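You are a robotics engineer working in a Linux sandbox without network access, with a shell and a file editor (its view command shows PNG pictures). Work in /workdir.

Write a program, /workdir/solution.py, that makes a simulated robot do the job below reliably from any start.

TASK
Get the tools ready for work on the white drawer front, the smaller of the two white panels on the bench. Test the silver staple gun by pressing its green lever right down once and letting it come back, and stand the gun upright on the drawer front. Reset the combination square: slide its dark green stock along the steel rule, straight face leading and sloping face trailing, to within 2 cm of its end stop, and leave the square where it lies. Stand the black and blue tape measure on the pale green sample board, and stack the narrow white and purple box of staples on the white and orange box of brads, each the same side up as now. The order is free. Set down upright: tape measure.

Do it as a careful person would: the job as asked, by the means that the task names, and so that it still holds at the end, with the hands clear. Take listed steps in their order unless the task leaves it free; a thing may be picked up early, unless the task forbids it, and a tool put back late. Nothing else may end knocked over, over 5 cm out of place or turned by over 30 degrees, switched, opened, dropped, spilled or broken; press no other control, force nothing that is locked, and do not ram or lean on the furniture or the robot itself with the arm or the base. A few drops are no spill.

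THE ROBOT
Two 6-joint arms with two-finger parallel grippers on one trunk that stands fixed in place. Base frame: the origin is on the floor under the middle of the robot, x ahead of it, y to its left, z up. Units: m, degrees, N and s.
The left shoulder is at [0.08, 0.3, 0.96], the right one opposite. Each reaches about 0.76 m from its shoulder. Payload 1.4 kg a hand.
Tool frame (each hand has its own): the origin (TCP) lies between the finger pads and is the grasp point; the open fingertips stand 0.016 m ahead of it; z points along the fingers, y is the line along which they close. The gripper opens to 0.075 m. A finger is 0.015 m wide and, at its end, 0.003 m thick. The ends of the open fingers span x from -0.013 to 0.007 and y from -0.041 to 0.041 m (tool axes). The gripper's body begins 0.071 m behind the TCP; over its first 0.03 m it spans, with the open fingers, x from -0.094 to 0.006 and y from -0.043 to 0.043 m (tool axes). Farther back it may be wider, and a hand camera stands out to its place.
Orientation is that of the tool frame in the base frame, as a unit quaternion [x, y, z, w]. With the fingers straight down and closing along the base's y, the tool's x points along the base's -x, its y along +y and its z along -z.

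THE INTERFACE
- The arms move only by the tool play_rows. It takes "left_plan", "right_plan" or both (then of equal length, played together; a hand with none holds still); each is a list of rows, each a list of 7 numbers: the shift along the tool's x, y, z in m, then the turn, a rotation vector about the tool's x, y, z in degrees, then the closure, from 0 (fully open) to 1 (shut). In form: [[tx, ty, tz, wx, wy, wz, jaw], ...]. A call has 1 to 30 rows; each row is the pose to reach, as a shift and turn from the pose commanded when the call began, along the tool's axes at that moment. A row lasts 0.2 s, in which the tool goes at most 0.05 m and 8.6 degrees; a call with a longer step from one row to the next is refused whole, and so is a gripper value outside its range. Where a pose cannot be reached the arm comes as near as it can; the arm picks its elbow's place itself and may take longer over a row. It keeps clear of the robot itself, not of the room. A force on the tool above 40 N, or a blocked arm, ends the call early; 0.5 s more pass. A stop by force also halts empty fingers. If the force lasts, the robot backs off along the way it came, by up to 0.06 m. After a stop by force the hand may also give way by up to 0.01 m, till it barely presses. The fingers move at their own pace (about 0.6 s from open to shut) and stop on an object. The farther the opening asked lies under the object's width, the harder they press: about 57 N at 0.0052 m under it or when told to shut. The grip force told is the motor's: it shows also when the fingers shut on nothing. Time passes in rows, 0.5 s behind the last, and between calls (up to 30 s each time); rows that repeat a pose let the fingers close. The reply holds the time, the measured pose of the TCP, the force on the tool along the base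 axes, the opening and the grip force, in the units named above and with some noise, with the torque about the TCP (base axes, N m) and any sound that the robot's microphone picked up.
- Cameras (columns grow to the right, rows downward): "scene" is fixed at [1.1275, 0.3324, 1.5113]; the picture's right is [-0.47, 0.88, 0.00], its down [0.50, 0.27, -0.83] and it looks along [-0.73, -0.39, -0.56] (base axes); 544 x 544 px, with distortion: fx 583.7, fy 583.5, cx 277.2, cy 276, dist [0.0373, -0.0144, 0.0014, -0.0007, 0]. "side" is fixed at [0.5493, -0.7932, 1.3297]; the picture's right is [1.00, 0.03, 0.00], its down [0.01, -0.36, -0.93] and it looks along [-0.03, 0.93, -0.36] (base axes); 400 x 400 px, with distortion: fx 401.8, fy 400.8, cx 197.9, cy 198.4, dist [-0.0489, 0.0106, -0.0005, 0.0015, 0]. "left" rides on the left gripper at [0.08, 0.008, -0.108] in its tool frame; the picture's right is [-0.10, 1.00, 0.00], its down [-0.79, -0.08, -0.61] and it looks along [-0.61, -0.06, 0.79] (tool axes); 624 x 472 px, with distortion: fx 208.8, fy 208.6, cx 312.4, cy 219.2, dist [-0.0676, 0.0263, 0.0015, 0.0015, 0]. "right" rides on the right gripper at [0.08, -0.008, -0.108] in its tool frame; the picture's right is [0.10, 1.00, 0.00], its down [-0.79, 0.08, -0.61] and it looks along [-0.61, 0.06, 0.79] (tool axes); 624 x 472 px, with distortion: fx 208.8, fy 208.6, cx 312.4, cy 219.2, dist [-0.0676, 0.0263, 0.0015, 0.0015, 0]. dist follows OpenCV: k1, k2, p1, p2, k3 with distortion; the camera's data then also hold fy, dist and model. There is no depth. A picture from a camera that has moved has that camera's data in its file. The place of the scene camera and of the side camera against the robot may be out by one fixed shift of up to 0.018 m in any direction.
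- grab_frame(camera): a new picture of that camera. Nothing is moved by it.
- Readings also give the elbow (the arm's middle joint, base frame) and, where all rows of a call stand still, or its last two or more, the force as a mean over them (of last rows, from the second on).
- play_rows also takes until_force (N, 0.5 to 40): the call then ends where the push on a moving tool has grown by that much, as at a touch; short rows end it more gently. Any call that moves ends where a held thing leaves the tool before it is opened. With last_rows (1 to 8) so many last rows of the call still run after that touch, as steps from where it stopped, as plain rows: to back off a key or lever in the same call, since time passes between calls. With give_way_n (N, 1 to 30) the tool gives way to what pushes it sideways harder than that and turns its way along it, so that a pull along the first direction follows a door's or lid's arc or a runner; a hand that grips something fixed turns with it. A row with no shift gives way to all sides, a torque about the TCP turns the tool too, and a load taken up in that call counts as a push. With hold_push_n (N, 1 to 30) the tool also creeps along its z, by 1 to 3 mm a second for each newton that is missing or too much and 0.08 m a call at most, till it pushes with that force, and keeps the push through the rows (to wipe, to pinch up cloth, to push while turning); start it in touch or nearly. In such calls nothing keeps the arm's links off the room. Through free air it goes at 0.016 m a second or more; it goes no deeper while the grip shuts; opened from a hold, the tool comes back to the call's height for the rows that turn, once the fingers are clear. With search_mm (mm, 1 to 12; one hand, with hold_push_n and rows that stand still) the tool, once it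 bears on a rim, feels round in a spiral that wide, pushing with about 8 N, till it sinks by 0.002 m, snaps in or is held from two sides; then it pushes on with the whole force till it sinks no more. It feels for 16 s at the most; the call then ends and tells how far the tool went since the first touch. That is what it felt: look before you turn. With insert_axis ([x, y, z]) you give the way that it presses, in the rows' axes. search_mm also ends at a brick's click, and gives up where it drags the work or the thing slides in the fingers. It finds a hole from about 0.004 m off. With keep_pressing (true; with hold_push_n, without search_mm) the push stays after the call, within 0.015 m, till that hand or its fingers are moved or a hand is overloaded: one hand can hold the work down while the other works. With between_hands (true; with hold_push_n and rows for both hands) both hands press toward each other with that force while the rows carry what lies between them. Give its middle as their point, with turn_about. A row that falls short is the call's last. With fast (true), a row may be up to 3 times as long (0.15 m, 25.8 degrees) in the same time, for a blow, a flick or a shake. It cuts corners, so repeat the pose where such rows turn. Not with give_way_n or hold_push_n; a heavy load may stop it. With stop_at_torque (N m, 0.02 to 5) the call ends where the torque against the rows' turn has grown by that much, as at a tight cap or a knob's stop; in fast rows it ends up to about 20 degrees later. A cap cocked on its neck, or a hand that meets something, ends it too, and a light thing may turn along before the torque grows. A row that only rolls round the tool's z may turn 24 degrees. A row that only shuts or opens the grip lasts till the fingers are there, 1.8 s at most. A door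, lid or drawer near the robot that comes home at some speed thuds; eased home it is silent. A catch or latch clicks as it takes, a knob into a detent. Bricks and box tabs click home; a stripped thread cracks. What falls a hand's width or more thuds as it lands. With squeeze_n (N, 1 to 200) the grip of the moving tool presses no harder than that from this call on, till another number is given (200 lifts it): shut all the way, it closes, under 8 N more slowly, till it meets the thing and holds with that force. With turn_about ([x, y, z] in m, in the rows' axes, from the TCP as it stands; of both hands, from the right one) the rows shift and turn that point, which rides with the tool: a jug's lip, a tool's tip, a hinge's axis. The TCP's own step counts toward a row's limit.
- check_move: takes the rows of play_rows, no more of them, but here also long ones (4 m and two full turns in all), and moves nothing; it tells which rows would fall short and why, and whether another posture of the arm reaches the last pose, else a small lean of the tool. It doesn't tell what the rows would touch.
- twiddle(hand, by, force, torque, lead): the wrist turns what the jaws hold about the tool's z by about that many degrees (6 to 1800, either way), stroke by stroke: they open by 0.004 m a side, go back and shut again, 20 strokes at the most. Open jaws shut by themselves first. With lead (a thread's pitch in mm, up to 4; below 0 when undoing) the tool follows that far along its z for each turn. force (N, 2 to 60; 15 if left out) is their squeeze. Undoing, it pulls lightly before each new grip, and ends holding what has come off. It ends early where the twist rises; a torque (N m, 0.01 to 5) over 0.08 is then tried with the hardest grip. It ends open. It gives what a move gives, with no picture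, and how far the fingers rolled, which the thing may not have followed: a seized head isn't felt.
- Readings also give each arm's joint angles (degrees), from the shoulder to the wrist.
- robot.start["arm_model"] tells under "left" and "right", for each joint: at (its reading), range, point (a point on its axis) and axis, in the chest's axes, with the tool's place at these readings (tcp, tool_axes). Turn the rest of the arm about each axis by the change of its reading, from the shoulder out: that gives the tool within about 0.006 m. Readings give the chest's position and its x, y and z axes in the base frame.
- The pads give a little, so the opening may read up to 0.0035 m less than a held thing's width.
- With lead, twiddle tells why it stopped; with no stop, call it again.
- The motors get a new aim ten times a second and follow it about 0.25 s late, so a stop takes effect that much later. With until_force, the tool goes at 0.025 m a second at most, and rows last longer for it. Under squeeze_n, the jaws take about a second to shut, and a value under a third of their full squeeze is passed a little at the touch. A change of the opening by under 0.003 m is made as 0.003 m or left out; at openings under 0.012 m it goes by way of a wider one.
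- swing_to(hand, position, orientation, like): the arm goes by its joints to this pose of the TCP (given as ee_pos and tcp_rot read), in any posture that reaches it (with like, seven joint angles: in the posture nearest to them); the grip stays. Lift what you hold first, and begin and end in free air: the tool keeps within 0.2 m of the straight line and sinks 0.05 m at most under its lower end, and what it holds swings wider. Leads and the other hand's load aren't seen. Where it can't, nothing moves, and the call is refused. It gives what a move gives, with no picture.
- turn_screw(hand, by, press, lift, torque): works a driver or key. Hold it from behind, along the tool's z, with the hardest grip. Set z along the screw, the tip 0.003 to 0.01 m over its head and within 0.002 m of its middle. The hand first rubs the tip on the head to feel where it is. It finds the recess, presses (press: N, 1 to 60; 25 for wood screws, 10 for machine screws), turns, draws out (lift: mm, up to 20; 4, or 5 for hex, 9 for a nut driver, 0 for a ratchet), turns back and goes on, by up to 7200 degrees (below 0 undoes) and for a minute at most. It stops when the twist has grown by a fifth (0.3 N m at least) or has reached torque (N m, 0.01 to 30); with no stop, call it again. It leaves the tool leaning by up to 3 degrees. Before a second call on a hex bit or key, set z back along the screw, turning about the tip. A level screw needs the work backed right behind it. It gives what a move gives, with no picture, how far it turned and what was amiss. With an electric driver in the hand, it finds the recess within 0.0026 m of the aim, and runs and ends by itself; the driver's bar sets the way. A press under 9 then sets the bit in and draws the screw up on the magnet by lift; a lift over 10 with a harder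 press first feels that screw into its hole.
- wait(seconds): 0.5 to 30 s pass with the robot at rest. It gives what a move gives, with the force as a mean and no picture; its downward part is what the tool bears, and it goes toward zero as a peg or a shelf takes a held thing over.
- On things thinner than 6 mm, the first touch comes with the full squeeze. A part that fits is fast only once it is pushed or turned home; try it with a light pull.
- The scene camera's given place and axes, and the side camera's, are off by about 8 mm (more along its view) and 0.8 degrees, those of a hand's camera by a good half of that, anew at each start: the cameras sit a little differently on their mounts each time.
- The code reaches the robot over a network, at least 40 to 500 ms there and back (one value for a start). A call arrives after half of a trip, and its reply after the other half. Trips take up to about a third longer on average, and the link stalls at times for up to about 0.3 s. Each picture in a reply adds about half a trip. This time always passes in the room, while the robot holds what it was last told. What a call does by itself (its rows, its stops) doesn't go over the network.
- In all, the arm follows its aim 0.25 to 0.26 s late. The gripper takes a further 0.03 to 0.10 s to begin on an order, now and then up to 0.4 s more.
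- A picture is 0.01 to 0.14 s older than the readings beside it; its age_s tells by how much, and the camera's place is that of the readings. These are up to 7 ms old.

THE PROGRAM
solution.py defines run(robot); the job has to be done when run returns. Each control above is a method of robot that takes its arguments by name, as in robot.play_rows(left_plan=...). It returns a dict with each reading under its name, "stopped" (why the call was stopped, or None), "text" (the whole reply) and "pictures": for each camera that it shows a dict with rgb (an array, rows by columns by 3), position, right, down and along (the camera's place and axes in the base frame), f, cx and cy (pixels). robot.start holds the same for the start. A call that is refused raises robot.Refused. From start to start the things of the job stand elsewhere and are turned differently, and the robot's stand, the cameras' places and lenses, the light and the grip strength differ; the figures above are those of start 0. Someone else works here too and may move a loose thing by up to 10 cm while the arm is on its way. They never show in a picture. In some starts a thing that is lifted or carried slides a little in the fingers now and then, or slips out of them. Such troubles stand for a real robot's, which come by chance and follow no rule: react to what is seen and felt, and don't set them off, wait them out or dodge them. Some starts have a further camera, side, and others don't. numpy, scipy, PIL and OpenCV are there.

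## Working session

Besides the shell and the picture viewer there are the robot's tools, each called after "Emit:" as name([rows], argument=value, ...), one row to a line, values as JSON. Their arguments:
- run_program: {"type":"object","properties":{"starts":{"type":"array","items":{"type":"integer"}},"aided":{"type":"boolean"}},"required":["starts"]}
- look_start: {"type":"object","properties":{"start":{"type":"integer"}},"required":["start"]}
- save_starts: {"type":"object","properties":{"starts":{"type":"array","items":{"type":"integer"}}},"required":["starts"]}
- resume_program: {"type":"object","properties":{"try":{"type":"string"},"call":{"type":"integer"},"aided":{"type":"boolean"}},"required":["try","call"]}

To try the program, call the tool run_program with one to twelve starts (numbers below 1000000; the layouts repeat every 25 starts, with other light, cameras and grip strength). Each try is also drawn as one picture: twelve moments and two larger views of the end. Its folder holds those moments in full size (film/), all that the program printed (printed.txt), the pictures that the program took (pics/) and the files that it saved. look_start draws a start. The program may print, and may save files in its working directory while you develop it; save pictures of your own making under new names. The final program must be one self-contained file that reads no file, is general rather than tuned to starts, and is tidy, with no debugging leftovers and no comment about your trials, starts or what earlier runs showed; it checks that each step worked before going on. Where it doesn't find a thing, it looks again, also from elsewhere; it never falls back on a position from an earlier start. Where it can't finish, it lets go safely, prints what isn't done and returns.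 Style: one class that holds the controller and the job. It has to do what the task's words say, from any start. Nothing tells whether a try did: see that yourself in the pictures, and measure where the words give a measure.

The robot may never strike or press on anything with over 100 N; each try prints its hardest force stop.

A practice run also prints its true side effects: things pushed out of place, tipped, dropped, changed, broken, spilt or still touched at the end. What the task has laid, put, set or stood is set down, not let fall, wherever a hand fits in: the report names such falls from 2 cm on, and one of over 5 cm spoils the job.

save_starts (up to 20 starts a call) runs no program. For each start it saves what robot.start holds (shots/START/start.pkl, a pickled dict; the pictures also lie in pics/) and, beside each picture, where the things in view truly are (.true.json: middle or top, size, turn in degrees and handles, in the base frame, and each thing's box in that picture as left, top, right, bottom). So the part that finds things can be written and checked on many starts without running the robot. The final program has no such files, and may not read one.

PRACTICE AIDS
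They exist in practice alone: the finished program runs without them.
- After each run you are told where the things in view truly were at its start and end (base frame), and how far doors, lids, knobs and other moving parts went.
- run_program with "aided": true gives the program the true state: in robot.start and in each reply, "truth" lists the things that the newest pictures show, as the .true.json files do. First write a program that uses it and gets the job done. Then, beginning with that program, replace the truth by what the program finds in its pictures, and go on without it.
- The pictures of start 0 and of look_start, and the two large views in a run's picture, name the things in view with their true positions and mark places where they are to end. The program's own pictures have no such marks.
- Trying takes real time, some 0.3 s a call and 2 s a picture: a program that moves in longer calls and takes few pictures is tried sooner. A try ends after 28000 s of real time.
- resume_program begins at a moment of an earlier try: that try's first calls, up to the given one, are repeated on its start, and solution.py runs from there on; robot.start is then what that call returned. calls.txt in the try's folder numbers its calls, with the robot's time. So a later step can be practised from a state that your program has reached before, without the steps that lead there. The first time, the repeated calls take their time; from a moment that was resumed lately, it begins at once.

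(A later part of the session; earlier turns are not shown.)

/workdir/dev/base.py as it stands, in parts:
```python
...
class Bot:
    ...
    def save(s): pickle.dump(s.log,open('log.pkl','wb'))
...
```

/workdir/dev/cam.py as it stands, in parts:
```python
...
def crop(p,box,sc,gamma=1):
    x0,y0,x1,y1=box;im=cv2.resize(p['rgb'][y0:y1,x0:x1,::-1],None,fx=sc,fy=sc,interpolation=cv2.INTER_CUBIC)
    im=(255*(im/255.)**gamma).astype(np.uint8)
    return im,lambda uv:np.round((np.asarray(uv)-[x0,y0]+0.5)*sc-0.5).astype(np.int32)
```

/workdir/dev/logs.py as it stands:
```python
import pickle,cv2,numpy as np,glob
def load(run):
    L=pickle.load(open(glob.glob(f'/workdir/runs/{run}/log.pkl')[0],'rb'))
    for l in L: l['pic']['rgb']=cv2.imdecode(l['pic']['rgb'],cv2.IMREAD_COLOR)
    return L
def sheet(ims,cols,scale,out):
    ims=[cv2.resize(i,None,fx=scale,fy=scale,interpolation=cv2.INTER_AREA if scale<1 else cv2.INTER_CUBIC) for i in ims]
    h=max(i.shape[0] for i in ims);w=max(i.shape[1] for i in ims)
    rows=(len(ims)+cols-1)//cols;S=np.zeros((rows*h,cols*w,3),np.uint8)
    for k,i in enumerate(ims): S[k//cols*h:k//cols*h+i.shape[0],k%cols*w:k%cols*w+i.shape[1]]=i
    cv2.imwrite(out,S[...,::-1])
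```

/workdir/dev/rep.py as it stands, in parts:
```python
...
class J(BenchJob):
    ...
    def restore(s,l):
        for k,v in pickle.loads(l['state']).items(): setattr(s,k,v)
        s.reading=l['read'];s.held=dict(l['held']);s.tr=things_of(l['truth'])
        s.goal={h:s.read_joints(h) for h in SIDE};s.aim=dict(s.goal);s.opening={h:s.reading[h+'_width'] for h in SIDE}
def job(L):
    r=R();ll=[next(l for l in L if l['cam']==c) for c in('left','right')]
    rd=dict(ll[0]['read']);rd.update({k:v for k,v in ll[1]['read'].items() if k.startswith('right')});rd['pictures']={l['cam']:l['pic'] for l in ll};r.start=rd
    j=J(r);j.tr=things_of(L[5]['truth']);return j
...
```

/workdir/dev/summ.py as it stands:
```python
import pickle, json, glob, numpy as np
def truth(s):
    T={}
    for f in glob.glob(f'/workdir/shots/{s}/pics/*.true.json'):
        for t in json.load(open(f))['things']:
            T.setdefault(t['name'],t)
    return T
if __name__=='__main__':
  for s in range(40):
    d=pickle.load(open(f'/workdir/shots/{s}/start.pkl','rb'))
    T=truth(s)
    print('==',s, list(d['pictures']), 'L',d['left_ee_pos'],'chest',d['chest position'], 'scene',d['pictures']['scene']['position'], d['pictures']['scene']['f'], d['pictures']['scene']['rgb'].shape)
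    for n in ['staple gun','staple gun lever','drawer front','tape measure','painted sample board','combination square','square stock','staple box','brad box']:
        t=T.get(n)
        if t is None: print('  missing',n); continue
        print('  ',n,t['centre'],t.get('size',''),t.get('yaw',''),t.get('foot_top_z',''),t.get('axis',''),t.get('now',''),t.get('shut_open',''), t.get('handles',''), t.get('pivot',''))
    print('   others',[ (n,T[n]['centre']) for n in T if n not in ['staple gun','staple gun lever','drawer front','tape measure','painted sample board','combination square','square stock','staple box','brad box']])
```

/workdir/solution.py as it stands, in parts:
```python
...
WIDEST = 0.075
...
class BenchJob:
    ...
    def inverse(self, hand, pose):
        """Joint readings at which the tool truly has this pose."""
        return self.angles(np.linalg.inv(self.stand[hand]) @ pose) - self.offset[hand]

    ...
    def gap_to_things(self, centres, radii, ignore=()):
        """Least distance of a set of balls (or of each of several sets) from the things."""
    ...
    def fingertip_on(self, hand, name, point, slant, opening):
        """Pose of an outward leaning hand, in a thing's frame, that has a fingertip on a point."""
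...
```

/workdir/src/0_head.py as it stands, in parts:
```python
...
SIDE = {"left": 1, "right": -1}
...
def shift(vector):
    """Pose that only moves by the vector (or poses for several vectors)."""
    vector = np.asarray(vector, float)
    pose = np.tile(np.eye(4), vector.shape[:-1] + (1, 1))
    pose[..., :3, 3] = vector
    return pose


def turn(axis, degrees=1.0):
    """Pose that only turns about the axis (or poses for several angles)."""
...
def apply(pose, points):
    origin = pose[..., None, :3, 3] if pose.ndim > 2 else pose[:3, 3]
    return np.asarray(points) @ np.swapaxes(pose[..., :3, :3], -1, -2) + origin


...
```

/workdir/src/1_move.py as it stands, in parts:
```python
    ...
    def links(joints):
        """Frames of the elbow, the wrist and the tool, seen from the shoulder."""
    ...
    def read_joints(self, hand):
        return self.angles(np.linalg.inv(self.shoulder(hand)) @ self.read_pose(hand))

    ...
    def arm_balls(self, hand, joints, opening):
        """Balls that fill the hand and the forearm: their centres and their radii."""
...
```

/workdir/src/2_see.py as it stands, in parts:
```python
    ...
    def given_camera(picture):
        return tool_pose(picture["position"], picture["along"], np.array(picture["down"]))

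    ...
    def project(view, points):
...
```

```bash
cd /workdir && cat src/dev.py src/4_tail.py; ls runs | tail -40; ls dev; cat dev/rep.py; cat dev/t_pin.py; cat dev/ed.py
```

```text
import pickle, traceback, time
np.set_printoptions(precision=1, suppress=True, linewidth=220)
NAMES = {"staple gun": "gun", "painted sample board": "board", "drawer front": "front", "combination square": "rule",
         "tape measure": "tape", "staple box": "staples", "brad box": "brads"}
KNOWN = ("clock", "left", "right", "chest", "stops so far")
class Dev(BenchJob):
    notes, log, T, stage = [], [], {}, "start"
    def say(self, text):
        self.notes.append(f"{self.reading['clock']:6.1f} {text}")
    def absorb(self, truth):
        for t in truth or []:
            old = self.T.get(t["name"])
            if old and "lamp" not in t["name"] and t["name"] not in ("staple gun lever", "square stock") and NAMES.get(t["name"]) not in [h[0] for h in self.held.values()]:
                d = np.array(t["centre"]) - old["centre"]
                if np.abs(d).max() > 0.006 or abs(t.get("tilt", 0) - old.get("tilt", 0)) > 8:
                    self.say(f"JUMP {t['name']} {d * 1000} yaw {t.get('yaw', 0) - old.get('yaw', 0)} tilt {t.get('tilt')} R {np.round(self.reading['right_ee_pos'], 3).tolist()} L {np.round(self.reading['left_ee_pos'], 3).tolist()}")
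            self.T[t["name"]] = t
    def truth_of(self, name):
        t = self.T.get({v: k for k, v in NAMES.items()}.get(name, "square stock"))
        if not t: return ""
        extra = self.T.get("staple gun lever", {}).get("now") if name == "gun" else self.T.get("combination square", {}).get("centre") if name == "stock" else ""
        return f"{t['centre']} {t.get('yaw', t.get('now'))} t{t.get('tilt', '')} {extra}"
    def send(self, hand, aims):
        try:
            super().send(hand, aims)
        finally:
            self.absorb(self.reading.get("truth"))
            odd = [l for l in self.reading["text"].splitlines() if not l.startswith(KNOWN)]
            if odd: self.say(f"TEXT {odd}")
            if self.stage == "test_gun" and self.push[hand][2] < -20: self.state("press", hand)
    def drive(self, hand, path, speed, push=None):
        try:
            super().drive(hand, path, speed, push)
        finally:
            if push is not None or hand in self.held or np.any(self.push[hand]): self.state("move", hand)
    def state(self, what, hand):
        name = self.held[hand][0] if hand in self.held else {"test_gun": "gun", "stand_gun": "gun", "stand_tape": "tape", "stack_boxes": "staples"}.get(self.stage, "stock")
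        q = self.read_joints(hand); e = (self.true_pose(hand) - self.forward(hand, self.goal[hand]))[:3, 3] * 1000
        self.say(f"  {what} {hand[0]} z {1000 * (self.true_pose(hand)[2, 3] - BENCH):.1f} F {self.push[hand][:3]} err {e} defl {q - self.aim[hand]} Fz {self.reading[hand + '_wrist_force'][2]} w {self.reading[hand + '_width']} {self.truth_of(name)}")
    def grip(self, hand, opening):
        width = super().grip(hand, opening); self.state("grip", hand); return width
    def picture(self, hand):
        robot = self.robot
        class Spy:
            def grab_frame(_, camera):
                r = robot.grab_frame(camera=camera); self.absorb(r.get("truth")); return r
        self.robot = Spy()
        try: view = super().picture(hand)
        finally: self.robot = robot
        pic = {k: v for k, v in view.items() if k not in ("image", "arms", "joints", "hand")}
        self.log.append(dict(tag=self.stage, cam=hand, pic=dict(pic, rgb=cv2.imencode(".png", view["rgb"])[1]), truth=dict(self.T), held=dict(self.held),
                             read={k: v for k, v in self.reading.items() if k not in ("pictures", "truth", "arm_model")},
                             state=pickle.dumps({k: getattr(self, k) for k in ("stand", "offset", "mount", "given_mount", "things", "lost", "spread")})))
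        self.views = getattr(self, "views", [])[-5:] + [view]
        return view
    def marks(self, views):
        return " ".join(f"{k[:3]} {v:.2f}" for k, v in ((k, self.agreement(views, k, p)) for k, p in self.things.items()) if v is not None) + f" {self.lost or ''}"
    def inspect(self, hand, name):
        rel = lambda: np.linalg.inv(self.things[name]) @ self.true_pose(hand)
        a = rel()
        try: return super().inspect(hand, name)
        finally:
            b = rel(); self.log[-1]["tag"] += ":" + name
            self.say(f"  look#{len(self.log) - 1} {name} step {(b - a)[:3, 3] * 1000} {rotation_vector(b @ np.linalg.inv(a))} at {b[:3, 3] * 1000} | {self.marks(self.views[-1:])}")
    def follow_load(self, view):
        before = self.held[view["hand"]][1]; super().follow_load(view)
        if self.held[view["hand"]][1] is not before: self.say(f"SLID {(self.held[view['hand']][1] - before)[:3, 3] * 1000}")
    def rule_shows(self):
        v = super().rule_shows(); self.say(f"  shows {v:.3f}"); return v
    def halt(self, reason):
        self.say(f"HALT {reason}"); super().halt(reason)
    def survey(self, *a):
        self.stage = "survey"; t = time.process_time(); super().survey(*a)
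        errors = " ".join(f"{n[:3]} {(self.things[n][:2, 3] - self.T[k]['centre'][:2]) * 1000}" for k, n in NAMES.items() if k in self.T and n in self.things)
        self.say(f"survey#{len(self.log) - 6} {a} {time.process_time() - t:.0f}s {self.marks(self.views)} {errors}" + (f" slide {self.slide_left():.4f}" if "rule" in self.things and "stock" in self.things else ""))
    def search(self, views, name, enough):
        found = super().search(views, name, enough)
        if len(self.log) > 6: self.say(f"  search {name} {enough:.2f} {found}")
        return found
    def transfer(self, name, support, hand, grasp, opening, place, lift):
        self.say(f"transfer {name} {support} {hand} tilt {np.degrees(np.arcsin(grasp[0, 2])):.0f} open {opening} h {grasp[2, 3]:.3f} turn {wrap(heading(place) - heading(self.things[name])):.0f} lift {lift:.3f}")
        super().transfer(name, support, hand, grasp, opening, place, lift)
def staged(name):
    def step(self):
        self.stage = name; self.say(name)
        try: getattr(BenchJob, name)(self)
        except Exception as e:
            self.say(f"FAILED {e}"); raise
    setattr(Dev, name, step)
for name in ("test_gun", "stand_gun", "stand_tape", "stack_boxes", "reset_square"): staged(name)
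def run(robot):
    resumed = robot.start["clock"] > 1
    if resumed:
        start = dict(robot.start, pictures={c: robot.grab_frame(camera=c)["pictures"][c] for c in SIDE})
        class Wrap:
            def __getattr__(self, key, robot=robot): return start if key == "start" else getattr(robot, key)
        robot = Wrap()
    job = Dev(robot); job.gun_tested = resumed
    if resumed:
        try: job.halt("resumed")
        except RuntimeError: pass
    try:
        job.absorb(robot.start.get("truth")); job.run()
    finally:
        open("notes.txt", "w").write("\n".join(job.notes) + "\n")
        pickle.dump(job.log, open("log.pkl", "wb"))


def run(robot):
    BenchJob(robot).run()
016_start8
016_start9
017_start0
017_start3
017_start4
017_start8
018_start4
019_start28
019_start29
019_start30
019_start32
019_start34
019_start41
019_start42
019_start43
020_start29
021_start28
022_start28
023_start41
023_start53
023_start54
023_start57
023_start59
023_start61
023_start67
023_start68
024_start57
025_start100
025_start101
025_start102
025_start106
025_start108
025_start110
025_start112
025_start113
025_start114
025_start115
025_start119
025_start120
026_start100
a8.py
armerr.py
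armerr2.py
armerr3.py
base.py
cam.py
e1.py
e2.py
e3.py
e4.py
e5.py
e6.py
e7.py
e8.py
ed.py
edgestat.py
ef.py
fake.py
fing.py
fing2.py
fitall.py
fitk.py
fits.pkl
g1.py
geo.py
geo2.py
geo3.py
kin0.py
logs.py
mkexp.py
mont.py
mounts.pkl
rep.py
s2.py
scenecams.pkl
slips.py
summ.py
t_b.py
t_close.py
t_false.py
t_flat.py
t_head.py
t_held.py
t_hook.py
t_ik.py
t_insp.py
t_lever.py
t_load.py
t_mount.py
t_pics.py
t_pin.py
t_rect.py
t_rule.py
t_rule2.py
t_sheet.py
t_survey.py
t_tape.py
t_tape2.py
t_tone.py
t_var.py
x1.py
x2.py
import os
os.environ['OMP_NUM_THREADS']=os.environ['OPENBLAS_NUM_THREADS']='1'
"""replay logged pictures through the perception"""
import sys,time,numpy as np,cv2,pickle
sys.path.insert(0,'/workdir/dev')
from logs import *
ns={};exec(''.join(open(f'/workdir/src/{f}.py').read() for f in('0_head','1_move','2_see','3_job')),ns)
globals().update({k:v for k,v in ns.items() if not k.startswith('__')})
np.set_printoptions(precision=1,suppress=True,linewidth=220)
NAMES={"staple gun":"gun","painted sample board":"board","drawer front":"front","combination square":"rule","tape measure":"tape","staple box":"staples","brad box":"brads"}
def things_of(T):
    th={}
    for k,n in NAMES.items():
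        if k in T: t=T[k];th[n]=shift([*t['centre'][:2],t['foot_top_z'][0]])@turn(Z,t['yaw'])
    if 'rule' in th and 'square stock' in T: th['stock']=th['rule']@shift((T['square stock']['now']-.08)*X)
    return th
class R:
    def grab_frame(s,camera): return dict(pictures={camera:s.l['pic']})
class J(BenchJob):
    def view(s,l):
        s.robot.l=l;s.reading=l['read'];v=s.picture(l['cam']);v['l']=l;return v
    def restore(s,l):
        for k,v in pickle.loads(l['state']).items(): setattr(s,k,v)
        s.reading=l['read'];s.held=dict(l['held']);s.tr=things_of(l['truth'])
        s.goal={h:s.read_joints(h) for h in SIDE};s.aim=dict(s.goal);s.opening={h:s.reading[h+'_width'] for h in SIDE}
def job(L):
    r=R();ll=[next(l for l in L if l['cam']==c) for c in('left','right')]
    rd=dict(ll[0]['read']);rd.update({k:v for k,v in ll[1]['read'].items() if k.startswith('right')});rd['pictures']={l['cam']:l['pic'] for l in ll};r.start=rd
    j=J(r);j.tr=things_of(L[5]['truth']);return j
def errors(j):
    """errors after the best rigid 2-D alignment"""
    ns=[n for n in j.things if n in j.tr and n not in j.lost];a=np.array([j.things[n][:2,3] for n in ns]);b=np.array([j.tr[n][:2,3] for n in ns])
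    yaw=np.median([wrap(heading(j.things[n])-heading(j.tr[n]),180) for n in ns]);Rm=turn(Z,-yaw)[:2,:2];d=(a-a.mean(0))@Rm.T+a.mean(0)-b;m=np.median(d,0)
    return f'all {m*1000} {yaw:.1f} | '+' '.join(f"{n[:3]} {1000*np.linalg.norm(e-m):.1f}/{1000*(j.things[n][2,3]-j.tr[n][2,3]):.0f}/{wrap(heading(j.things[n])-heading(j.tr[n])-yaw,180 if n in('front','board','rule','tape') else 360):.1f}" for n,e in zip(ns,d))+f' lost {j.lost or ""}'
def fmt(j,V): return ' '.join(f'{k[:3]} {v:.2f}' for k,v in ((k,j.agreement(V,k,p)) for k,p in j.things.items()) if v is not None)
def draw(j,v,sc=2,box=None):
    im=cv2.resize(v['rgb'],None,fx=sc,fy=sc,interpolation=cv2.INTER_CUBIC)
    j.place_camera(v)
    for n,p in j.things.items():
        o=j.outline(v,n,p)
        if len(o['points'])<2: continue
        off,cl=j.edge_offsets(o,3)
        for u,r,c in zip(o['pixels'],off,cl): cv2.circle(im,tuple(np.round((u+.5)*sc-.5).astype(int)),1,(0,0,255) if c>.5 and abs(r)<1.5 else (255,0,0),-1)
    return im if box is None else im[box[1]*sc:box[3]*sc,box[0]*sc:box[2]*sc]
from rep import *
import glob
for d in sorted(glob.glob('/workdir/runs/02[35]_start*')):
    L=load(d.split('/')[-1]); j=job(L)
    l=next(l for l in L if l['tag']=='reset_square:rule'); j.restore(l)
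    ql=j.inverse('left',j.things['stock']@j.fingertip_on('left','stock',[0.038,-0.006,0.003],-0.3,WIDEST))
    out=[]
    for x,s in ((0.12, -0.4), (0.11, -0.45), (0.12, -0.3), (0.13, -0.25), (0.125, -0.5)):
        q=j.inverse('right',j.things['rule']@j.fingertip_on('right','rule',[x,0,.003],s,0))
        j.opening['left']=WIDEST
        a=j.gap_to_things(*j.arm_balls('right',q,0),('bench','rule'))
        c,r=j.arm_balls('right',q,0);c2,r2=j.arm_balls('left',ql,WIDEST)
        b=(np.linalg.norm(c[:,None]-c2,axis=-1)-r[:,None]-r2).min()
        out.append(f"{1000*a:3.0f}/{1000*b:3.0f}/{1000*j.clearance('right',q,0,('bench','rule'),ql):3.0f} ")
    print(d[-3:],' '.join(out))
def sub(f, a, b):
    p='/workdir/src/'+f; s=open(p).read()
    assert s.count(a)==1, (f, s.count(a), a[:60])
    open(p,'w').write(s.replace(a,b))
def between(f, a, b, new):
    p='/workdir/src/'+f; s=open(p).read()
    i=s.index(a); j=s.index(b,i+1)
    open(p,'w').write(s[:i]+new+s[j:])
```

```bash
cd /workdir && ls runs/026_start100 runs/026_start100/film; sed -n '/reset_square/,$p' runs/026_start100/notes.txt | cut -c1-260 | head -50; grep -l leant runs/*/notes.txt runs/*/printed.txt 2>/dev/null
```

```text
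runs/026_start100:
calls.txt
film
film.png
log.pkl
notes.txt
pics
printed.txt
solution.py

runs/026_start100/film:
00_0s.png
01_25s.png
02_47s.png
03_74s.png
04_100s.png
05_133s.png
06_164s.png
07_209s.png
08_261s.png
09_333s.png
10_392s.png
11_478s.png
 354.3 reset_square
 364.0   look#18 rule step [-1.5  0.2  0.2] [ 0.  -0.3  0.2] at [123.   -1.   61.6] | sto 0.84 fro 1.00 sta 0.00 tap 0.67 boa 1.00 rul 0.90 {'brads', 'staples'}
 366.0   look#19 rule step [-2.3 -0.4 -0.9] [0.1 0.  0.3] at [122.7  -0.1  30.6] | sto 0.88 fro 1.00 tap 0.67 boa 1.00 rul 0.90 {'brads', 'staples'}
 368.4   move r z 15.8 F [ -0.  -0. -11.] err [-3.5 -2.6 -3.4] defl [ 0.1 -3.9 -1.8 -3.7  1.7  0.4] Fz 10.8 w 0.0 [0.559, 0.141, 0.888] 0.08 t [0.52, 0.13, 0.881]
 371.8   look#20 stock step [ 0.8 -0.2  0.5] [0.1 0.3 0. ] at [ 7.  -8.7 74.6] | sto 0.76 fro 0.97 sta 0.00 rul 0.97 {'brads', 'staples'}
 374.0 TEXT ['the left forearm leant on something, up to 5 N']
 377.2 TEXT ['the left forearm leant on something, up to 4 N']
 380.4 TEXT ['the left forearm leant on something, up to 5 N']
 380.4   look#21 stock step [-0.5  0.4 -0.2] [0.1 0.1 0.3] at [ 2.  -6.  44.2] | sto 0.73 fro 0.93 rul 0.97 {'brads', 'staples'}
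 388.2 TEXT ['the left forearm leant on something, up to 4 N']
 389.8 TEXT ['the left forearm leant on something, up to 7 N']
 389.8   move l z 32.3 F [-0.  -0.  -4.5] err [6.6 2.4 3.6] defl [ 0.9 -1.2 -1.6 -0.8  0.4  0.2] Fz 2.2 w 0.0749 [0.559, 0.14, 0.888] 0.0799 t [0.52, 0.13, 0.881]
 389.8   shows 0.386
 391.7   move l z 28.8 F [ 0.   4.5 -4.5] err [1.2 0.9 0. ] defl [-1.5 -0.6 -2.2 -2.2 -2.3 -1.2] Fz 2.7 w 0.0749 [0.559, 0.141, 0.888] 0.0799 t [0.52, 0.13, 0.881]
 391.7   shows 0.384
 393.4   move l z 28.7 F [ 0.   5.5 -4.5] err [-0.9  0.1 -0.1] defl [-1.7 -1.2 -1.3 -3.  -4.2 -1.1] Fz 3.1 w 0.0749 [0.559, 0.15, 0.888] 0.0705 t [0.52, 0.13, 0.881]
 393.4   shows 0.379
 395.4   move l z 26.1 F [ 0.   5.5 -4.5] err [-7.8  2.7 -2.7] defl [-1.9 -0.7 -1.5 -1.  -3.8 -1.1] Fz 4.0 w 0.0749 [0.559, 0.173, 0.888] 0.0478 t [0.52, 0.13, 0.881]
 395.4   shows 0.381
 397.3   move l z 26.5 F [ 0.   5.5 -4.5] err [-9.   5.2 -2.3] defl [-1.8 -0.3 -2.1  0.2 -3.2 -1.1] Fz 4.1 w 0.0749 [0.559, 0.198, 0.888] 0.0228 t [0.52, 0.13, 0.881]
 397.3   shows 0.386
 399.3   move l z 26.6 F [ 0.   6.  -4.5] err [-8.9  6.4 -2.1] defl [-1.8 -0.6 -1.7 -0.1 -3.8 -0.7] Fz 2.5 w 0.0749 [0.559, 0.221, 0.888] -0.0 t [0.52, 0.13, 0.881]
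 399.3   shows 0.431
 401.3   move l z 30.9 F [0. 0. 0.] err [-1.3  0.6  2.1] defl [-0.1  0.7 -1.1  1.3  0.2  0.3] Fz -1.0 w 0.0749 [0.56, 0.221, 0.888] 0.0 t [0.52, 0.13, 0.881]
 408.7   move r z 21.2 F [0. 0. 0.] err [-0.1 -2.4  2. ] defl [-0.2  0.4 -0.3  0.6  0.5 -0. ] Fz 0.3 w 0.0 [0.56, 0.221, 0.888] 0.0 t [0.52, 0.13, 0.881]
 432.8   search staples 0.50 True
 432.8   search brads 0.50 False
 432.8   search staples 0.50 True
 432.8   search brads 0.50 False
 432.8 survey#28 (0,) 5s gun 0.95 sto 0.86 fro 1.00 sta 0.55 tap 0.88 boa 0.88 rul 0.86 {'brads'} gun [6.3 5. ] boa [6.1 3.5] fro [3.2 3.8] rul [5.1 3.6] tap [6.2 2.8] sta [238.2 198.8] slide -0.0001
 456.6   search staples 0.50 True
 456.6   search brads 0.50 False
 456.6   search staples 0.50 True
 456.6   search brads 0.50 False
 456.6 survey#34 (14,) 5s gun 0.94 sto 0.87 fro 1.00 sta 0.73 tap 0.86 boa 1.00 rul 0.89 {'brads'} gun [6.9 5.6] boa [6.8 3.8] fro [3.9 4.9] rul [5.3 4.8] tap [7.  2.6] sta [9.9 2.2] slide 0.0004
 478.0   search staples 0.50 True
 478.0   search brads 0.50 False
 478.0   search staples 0.50 False
 478.0   search brads 0.50 False
 478.0 survey#40 (-18,) 4s gun 0.95 sto 0.87 fro 1.00 sta 0.02 tap 0.83 boa 0.95 rul 0.88 {'brads', 'staples'} gun [7.5 5.9] boa [7.2 4.1] fro [4.2 4.7] rul [5.7 4.3] tap [7.3 3. ] sta [219.2 168.4] slide -0.0001
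runs/026_start100/notes.txt
```

View /workdir/runs/026_start100/film.png

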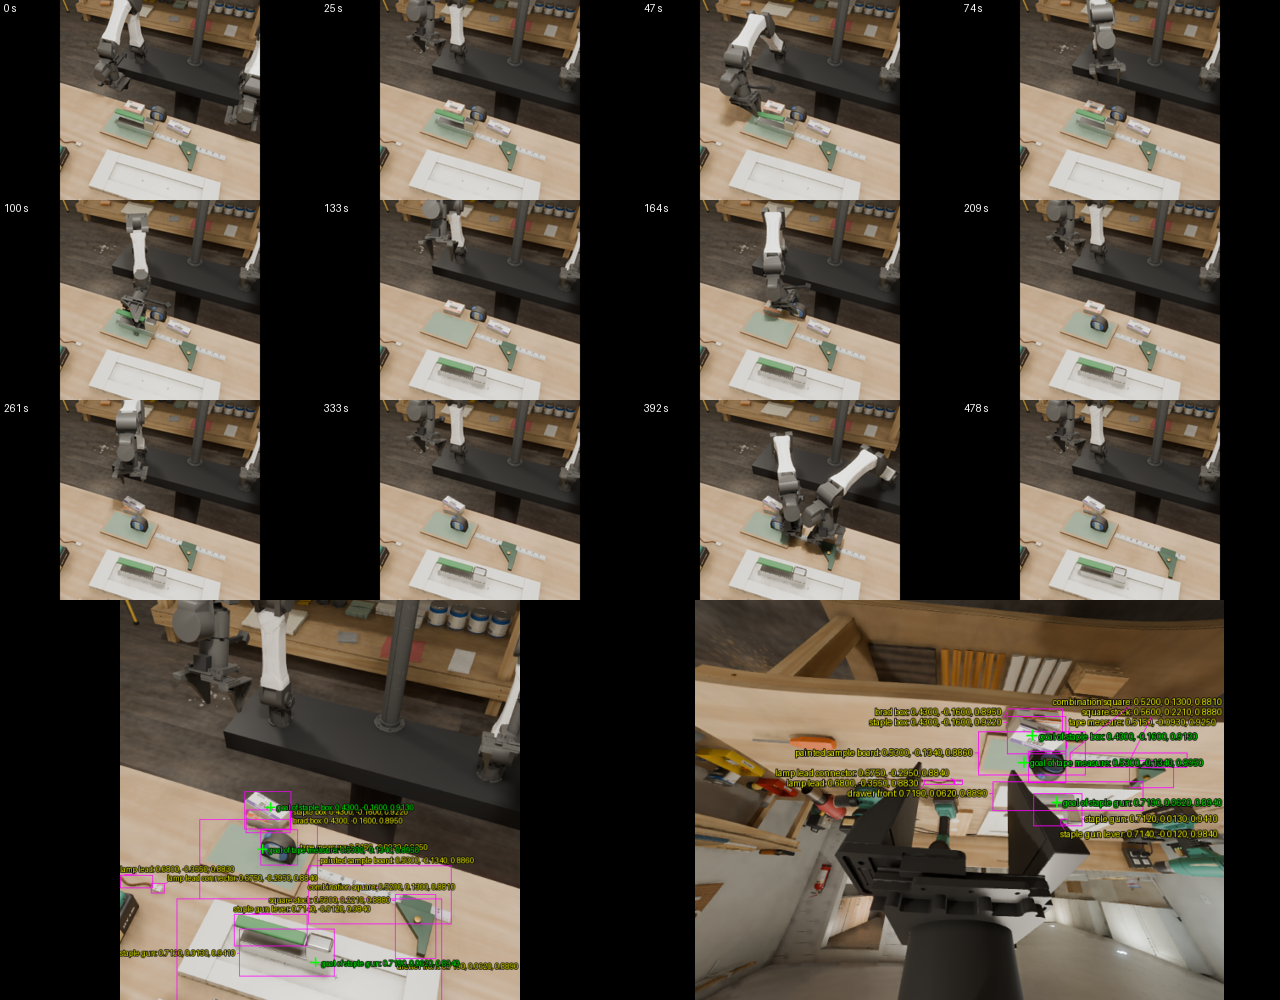

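```bash
cd /workdir && python3 -c "
from PIL import Image
im=Image.open('runs/026_start100/film/10_392s.png'); print(im.size)
w,h=im.size
im.crop((int(w*.2),int(h*.1),w,int(h*.85))).resize((int(w*.8*2),int(h*.75*2)),Image.LANCZOS).save('view/a.png')"
```

```text
(640, 400)
```

View /workdir/view/a.png

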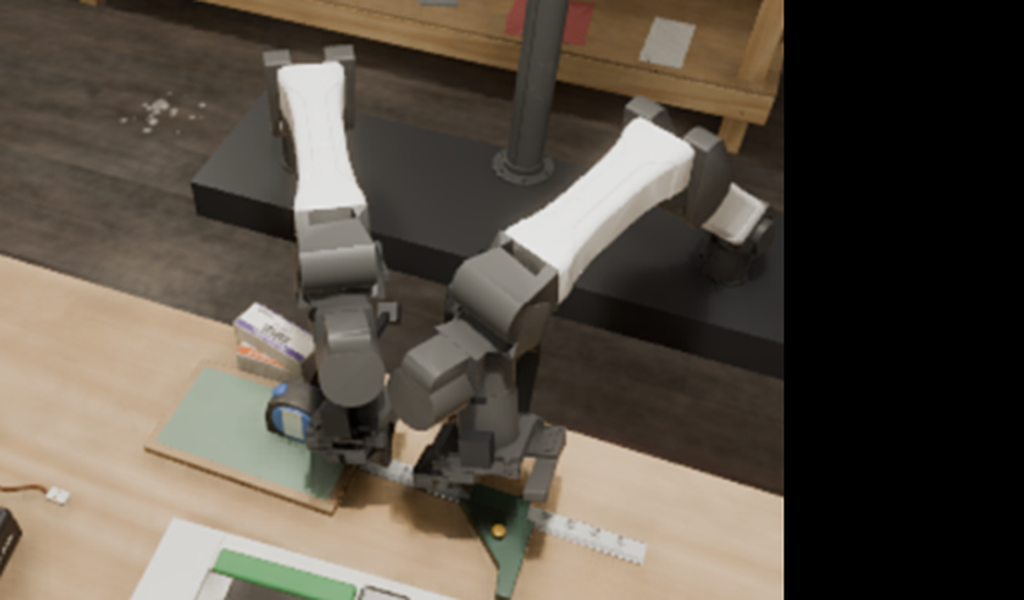

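Emit:
save_starts(starts=[100])

```text
shots/100: start.pkl, pics/000_scene.true.json, pics/000_right.true.json, pics/000_left.true.json, pics/000_side.true.json
```

```bash
cd /workdir/dev && cat > t_motor.py <<'E'
from rep import *
from PIL import Image
st=pickle.load(open('/workdir/shots/100/start.pkl','rb')); cam=st['pictures']['scene']
L=load('026_start100'); j=job(L)
ls=[l for l in L if l['tag']=='reset_square']
print([l['read']['clock'] for l in ls])
l=ls[1]; j.restore(l)
im=np.array(Image.open('/workdir/runs/026_start100/film/10_392s.png').convert('RGB'))
cols=np.where(im.sum((0,2))>0)[0]; print(cols[0],cols[-1],cam['rgb'].shape)
im=im[:,cols[0]:cols[-1]+1]; sc=3; k=im.shape[0]/cam['rgb'].shape[0]*sc
im=cv2.resize(im,None,fx=sc,fy=sc,interpolation=cv2.INTER_CUBIC)
v=dict(cam,pose=j.given_camera(cam))
for h in SIDE:
    q=j.read_joints(h); e,w,t=(j.stand[h]@x for x in j.links(q+j.offset[h]))
    m=w@turn(Y,q[3]+j.offset[h][3])@shift(.074*X)
    for z in (0,.02,.04,.06,.08):
        p=apply(m,[0,0,z]); u=j.project(v,p)*k; d=(p-v['pose'][:3,3])@v['pose'][:3,2]
        cv2.circle(im,tuple(u.astype(int)),2,(255,0,0),-1)
        if z in(0.02,.06): cv2.circle(im,tuple(u.astype(int)),int(.032*cam['f']/d*k),(255,255,0),1)
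    c,r=j.arm_balls(h,q,j.opening[h])
    for p,rr in zip(c,r):
        u=j.project(v,p)*k; d=(p-v['pose'][:3,3])@v['pose'][:3,2]
        if rr>.018: cv2.circle(im,tuple(u.astype(int)),int(rr*cam['f']/d*k),(0,255,255),1)
Image.fromarray(im[200:1000,300:1200]).save('/workdir/view/a.png')
E
python3 t_motor.py
```

```text
[389.8, 391.7, 393.4, 395.4, 397.3, 399.3]
120 519 (544, 544, 3)
```

View /workdir/view/a.png

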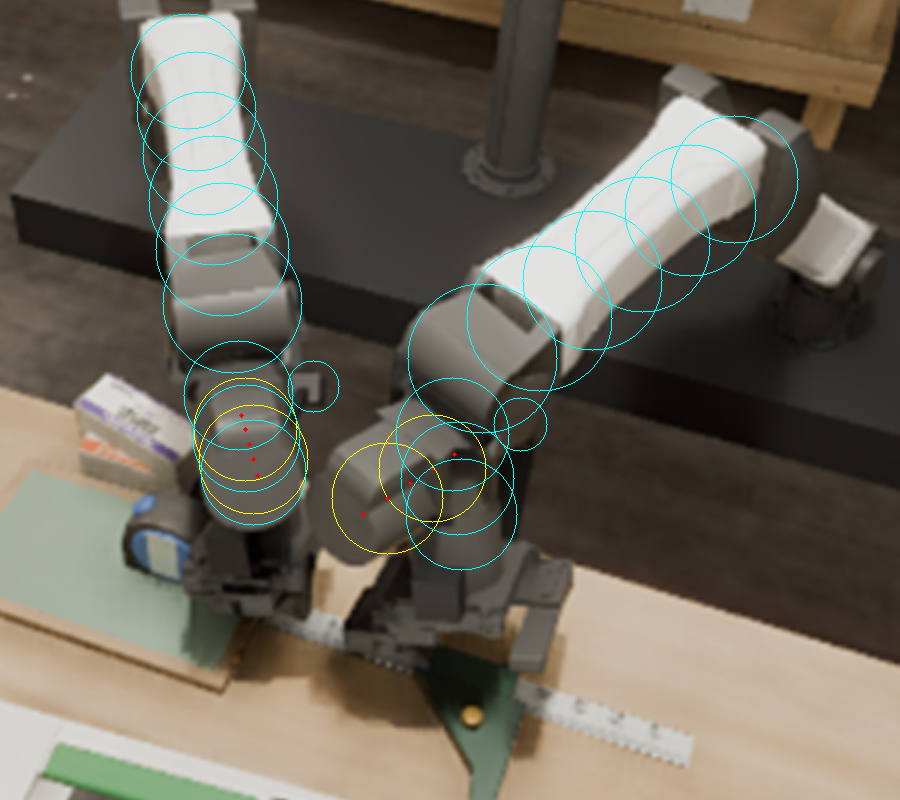

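```bash
cd /workdir/dev && cat > t_pin.py <<'E'
from rep import *
import glob
def motor(j,h,q):
    e,w,t=(j.stand[h]@x for x in j.links(q+j.offset[h]))
    m=w@turn(Y,q[3]+j.offset[h][3])@shift(.074*X)
    return apply(m,[[0,0,0],[0,0,.025],[0,0,.05],[0,0,.075]])
def gap(j,q,ql):
    c,r=j.arm_balls('right',q,0);c2,r2=j.arm_balls('left',ql,WIDEST)
    c=np.vstack([c,motor(j,'right',q)]);c2=np.vstack([c2,motor(j,'left',ql)]);r=np.r_[r,[.034]*4];r2=np.r_[r2,[.034]*4]
    return (np.linalg.norm(c[:,None]-c2,axis=-1)-r[:,None]-r2).min()
for d in sorted(glob.glob('/workdir/runs/02[356]_start*')):
    L=load(d.split('/')[-1]); j=job(L)
    l=next(l for l in L if l['tag']=='reset_square:rule'); j.restore(l)
    out=[]
    # actual
    act=[]
    for l2 in L:
        if l2['tag']=='reset_square:stock':
            j.reading=l2['read']; act.append(gap(j,j.read_joints('right'),j.read_joints('left')))
    for x,s in ((0.12, -0.3),(0.12, -0.4), (0.11, -0.45),(0.13,-0.45),(0.135,-0.3)):
        q=j.inverse('right',j.things['rule']@j.fingertip_on('right','rule',[x,0,.003],s,0))
        a=j.gap_to_things(*j.arm_balls('right',q,0),('bench','rule'))
        bs=[]
        for hs in (-0.3,-0.2,-0.1):
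            hook=j.things['stock']@j.fingertip_on('left','stock',[0.038,-0.006,0.003],hs,WIDEST)
            bs.append(min(gap(j,q,j.inverse('left',shift(z*Z)@hook)) for z in (0,.012,.045)))
        out.append(f"{1000*a:3.0f}|"+'/'.join(f'{1000*b:3.0f}' for b in bs))
    print(d[-12:],f'act {1000*min(act):3.0f}  ','   '.join(out))
E
python3 t_pin.py; grep -n "fingertip_on\|slant" ../runs/023_start41/solution.py ../runs/025_start100/solution.py | grep -v def | cut -c1-220 | tail
```

```text
/023_start41 act  51    20| -7/  4/ 20    18| 12/ 23/ 38    24|  9/ 20/ 32     9| 33/ 42/ 53     8|  9/ 21/ 37
/023_start53 act  52    20| 16/ 23/ 30    18| 25/ 32/ 38    24| 19/ 26/ 33    10| 39/ 46/ 53     8| 31/ 38/ 45
/023_start54 act  50    20| 18/ 23/ 29    12| 27/ 32/ 39    15| 21/ 26/ 33     2| 40/ 46/ 53     8| 32/ 38/ 45
/023_start57 act  49    20| -1/  9/ 24    18| 18/ 28/ 37    24| 13/ 22/ 31    10| 33/ 42/ 51     9| 18/ 28/ 42
/023_start59 act  47    20|-17/  3/ 25    18| -0/ 19/ 36    25| -3/ 16/ 30    10| 20/ 38/ 50     9| -1/ 19/ 40
/023_start61 act  52    20| 13/ 24/ 30    18| 25/ 33/ 40    24| 20/ 28/ 34    10| 39/ 47/ 54     9| 27/ 39/ 46
/023_start67 act  47    20| -2/  9/ 22    18| 17/ 28/ 39    24| 14/ 23/ 33     9| 34/ 42/ 52     8| 14/ 26/ 39
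/023_start68 act  48    21|  2/ 13/ 27    19| 20/ 29/ 39    25| 15/ 23/ 33    10| 35/ 43/ 53     9| 18/ 30/ 45
025_start100 act  24    12|-17/  2/ 22     4|  1/ 19/ 36     8| -2/ 16/ 31    -4| 22/ 39/ 51     3|  0/ 18/ 38
025_start101 act  35    19| -4/  5/ 20    16| 15/ 25/ 38    23| 13/ 22/ 33     9| 33/ 42/ 52     7| 13/ 23/ 38
025_start102 act  26    16| -2/  8/ 22     7| 17/ 28/ 38    12| 14/ 23/ 33    -3| 34/ 42/ 52     6| 14/ 26/ 40
025_start106 act  26    13|  2/ 13/ 26     4| 21/ 29/ 39     9| 15/ 23/ 33    -4| 35/ 44/ 53     3| 19/ 30/ 43
025_start108 act  35    17| -9/  2/ 19     9| 10/ 22/ 38    12|  7/ 19/ 32    -2| 31/ 42/ 52     6|  7/ 20/ 36
025_start110 act  38    20| -4/  7/ 22    18| 17/ 28/ 38    24| 14/ 22/ 33     9| 33/ 42/ 52     8| 14/ 26/ 40
025_start112 act  22    20|-16/  4/ 25    18|  2/ 20/ 36    24| -1/ 17/ 30     9| 22/ 40/ 51     8|  1/ 19/ 40
025_start113 act  45    20| 10/ 24/ 30    17| 25/ 32/ 39    24| 20/ 27/ 34     9| 38/ 46/ 54     8| 25/ 38/ 45
025_start114 act  25    15| -2/ 10/ 24     5| 18/ 29/ 40     9| 15/ 24/ 34    -3| 35/ 44/ 53     5| 15/ 27/ 41
025_start115 act  32    16|  9/ 22/ 30     7| 24/ 31/ 39    12| 20/ 25/ 33    -3| 38/ 45/ 53     6| 23/ 37/ 45
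025_start119 act  41    20| 18/ 24/ 30    18| 27/ 33/ 39    24| 22/ 27/ 33    10| 40/ 47/ 54     8| 33/ 39/ 45
025_start120 act  40    20|  3/ 13/ 27    18| 20/ 28/ 38    24| 14/ 23/ 32    10| 35/ 43/ 52     8| 22/ 32/ 44
026_start100 act  -3    12|-18/  1/ 22     4|  1/ 18/ 36     8| -2/ 15/ 30    -4| 22/ 38/ 51     3|  0/ 18/ 38
../runs/023_start41/solution.py:1143:        for along, slant in product((-0.005, 0.002, 0.009, 0.016), range(-5, 21, 5)):
../runs/023_start41/solution.py:1144:            pointing = apply(turn(Z, slant), Y)
../runs/023_start41/solution.py:1149:            cost = 1000 * (max(0.010 - gap, 0) + max(0.018 - aside, 0) / 2) + abs(slant - 5) / 5 + 200 * abs(along)
../runs/023_start41/solution.py:1193:            pose = (tool_pose(point, [slant, np.tan(np.radians(lean)), -1], -X)
../runs/025_start100/solution.py:1143:        for along, slant in product((-0.005, 0.002, 0.009, 0.016), range(-5, 21, 5)):
../runs/025_start100/solution.py:1144:            pointing = apply(turn(Z, slant), Y)
../runs/025_start100/solution.py:1149:            cost = 1000 * (max(0.010 - gap, 0) + max(0.018 - aside, 0) / 2) + abs(slant - 5) / 5 + 200 * abs(along)
../runs/025_start100/solution.py:1193:            pose = (tool_pose(point, [slant, np.tan(np.radians(lean)), -1], -X)
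```

```bash
cd /workdir/dev && cat fake.py; grep -h "transfer tape" ../runs/02[35]_start*/notes.txt
```

```text
"""kinematic stand-in robot for dry runs"""
import os
os.environ['OMP_NUM_THREADS']=os.environ['OPENBLAS_NUM_THREADS']='1'
import sys,pickle,numpy as np,time
sys.path.insert(0,'/workdir/dev')
from summ import truth
from scipy.spatial.transform import Rotation as Ro
ns={};exec(compile(''.join(open(f'/workdir/src/{f}.py').read() for f in('0_head','1_move','2_see','3_job')),'/workdir/solution.py','exec'),ns)
globals().update({k:v for k,v in ns.items() if not k.startswith('__')})
np.set_printoptions(precision=3,suppress=True,linewidth=220)
NAMES={"staple gun":"gun","painted sample board":"board","drawer front":"front","combination square":"rule","tape measure":"tape","staple box":"staples","brad box":"brads"}
def things_of(T):
    th={n:shift([*T[k]['centre'][:2],T[k]['foot_top_z'][0]])@turn(Z,T[k]['yaw']) for k,n in NAMES.items()}
    th['stock']=th['rule'].copy();return th
class Fake:
    class Refused(Exception):pass
    def __init__(s,n):
        s.start=pickle.load(open(f'/workdir/shots/{n}/start.pkl','rb'));s.s=dict(s.start);s.rows=0;s.w=0
    def play_rows(s,**k):
        for h in('left','right'):
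            if h+'_plan' in k:
                r=k[h+'_plan'][-1];R=Ro.from_quat(s.s[h+'_tcp_rot']);s.rows+=len(k[h+'_plan'])
                s.s[h+'_ee_pos']=list(s.s[h+'_ee_pos']+R.apply(r[:3]));s.s[h+'_tcp_rot']=(R*Ro.from_rotvec(r[3:6],degrees=True)).as_quat()
                s.s[h+'_width']=0.075*(1-r[6]) if r[6]<1 else s.w
        s.s.update(stopped=None,text='',truth=None);return dict(s.s)
class A(BenchJob):
    quiet=False
    def give(s,*a): return np.zeros(6)
    def settle(s,*a): pass
    def inspect(s,*a): return True
    def rule_shows(s): return 1
    def set_down(s,h,p): s.carry(h,p);s.let_go(h,p)
    def survey(s,swing=0):
        for hand in("right","left"):
            s.opening[hand]=WIDEST
            for l in LOOKOUTS: s.travel(hand,np.r_[-SIDE[hand]*(l[0]+swing),l[1:]])
            s.travel(hand,PARKED)
        if not s.things: s.things=s.tr;s.lost=set()
    def shut_on(s,h,n): s.robot.w=THICKNESS[n];BenchJob.shut_on(s,h,n)
    def let_go(s,h,p):
        if s.held[h][0]=='gun': print('   gun at',(np.linalg.inv(s.things['front'])@p)[:2,3],round(float(s.clearance(h,s.goal[h],.036,('gun','front'))),3),'room',s.room(s.goal[h]).round(1),'tilt',(s.forward(h,s.goal[h])@s.held[h][1])[:2,2])
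        BenchJob.let_go(s,h,p)
    def test_gun(s): BenchJob.test_gun(s);s.gun_tested=True
    def plan_transfer(s,*a):
        p=BenchJob.plan_transfer(s,*a);s.cost=getattr(s,'cost',[])+[round(float(p[0]),1)];return p
    def transfer(s,name,support,hand,grasp,opening,place,lift):
        print(f"   {name} {support} {hand} cost {s.cost} tilt {np.degrees(np.arcsin(grasp[0,2])):.0f} open {opening} h {grasp[2,3]:.3f} turn {wrap(heading(place)-heading(s.things[name])):.0f} lift {lift:.3f}");s.cost=[]
        BenchJob.transfer(s,name,support,hand,grasp,opening,place,lift)
def job(n):
    j=A(Fake(n));j.tr=things_of(truth(n));return j
if __name__=='__main__':
  for n in map(int,sys.argv[1:]):
    j=job(n);t=time.time();print('== start',n);j.run();print('   rows',j.robot.rows,'cpu',round(time.time()-t,1))
 143.8 transfer tape board right tilt -22 open 0.07 h 0.037 turn -16 lift 0.042
 146.2 transfer tape board right tilt -30 open 0.07 h 0.037 turn -18 lift 0.027
 150.2 transfer tape board right tilt -30 open 0.07 h 0.037 turn -16 lift 0.027
 144.7 transfer tape board right tilt -30 open 0.07 h 0.035 turn -42 lift 0.042
 154.7 transfer tape board right tilt -22 open 0.07 h 0.035 turn -29 lift 0.042
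 138.4 transfer tape board right tilt -22 open 0.07 h 0.037 turn -17 lift 0.042
 154.7 transfer tape board right tilt -22 open 0.07 h 0.035 turn -15 lift 0.027
 142.7 transfer tape board right tilt -22 open 0.07 h 0.045 turn -5 lift 0.042
 148.3 transfer tape board right tilt -22 open 0.07 h 0.037 turn -1 lift 0.027
 213.2 transfer tape board right tilt -15 open 0.07 h 0.045 turn -76 lift 0.027
 169.3 transfer tape board right tilt -38 open 0.07 h 0.037 turn -1 lift 0.027
 215.0 transfer tape board right tilt -30 open 0.07 h 0.037 turn -0 lift 0.027
 256.9 transfer tape board right tilt -22 open 0.07 h 0.037 turn -6 lift 0.027
 148.4 transfer tape board left tilt 53 open 0.07 h 0.034 turn 7 lift 0.027
 169.6 transfer tape board right tilt -15 open 0.07 h 0.035 turn -11 lift 0.042
 175.6 transfer tape board right tilt -22 open 0.07 h 0.035 turn -30 lift 0.042
 140.0 transfer tape board right tilt -15 open 0.07 h 0.037 turn -16 lift 0.042
 140.6 transfer tape board right tilt -30 open 0.07 h 0.037 turn 4 lift 0.027
 165.7 transfer tape board right tilt -30 open 0.07 h 0.037 turn -2 lift 0.027
 141.6 transfer tape board right tilt 22 open 0.07 h 0.035 turn 8 lift 0.027
 146.2 transfer tape board right tilt 30 open 0.07 h 0.045 turn 2 lift 0.027
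```

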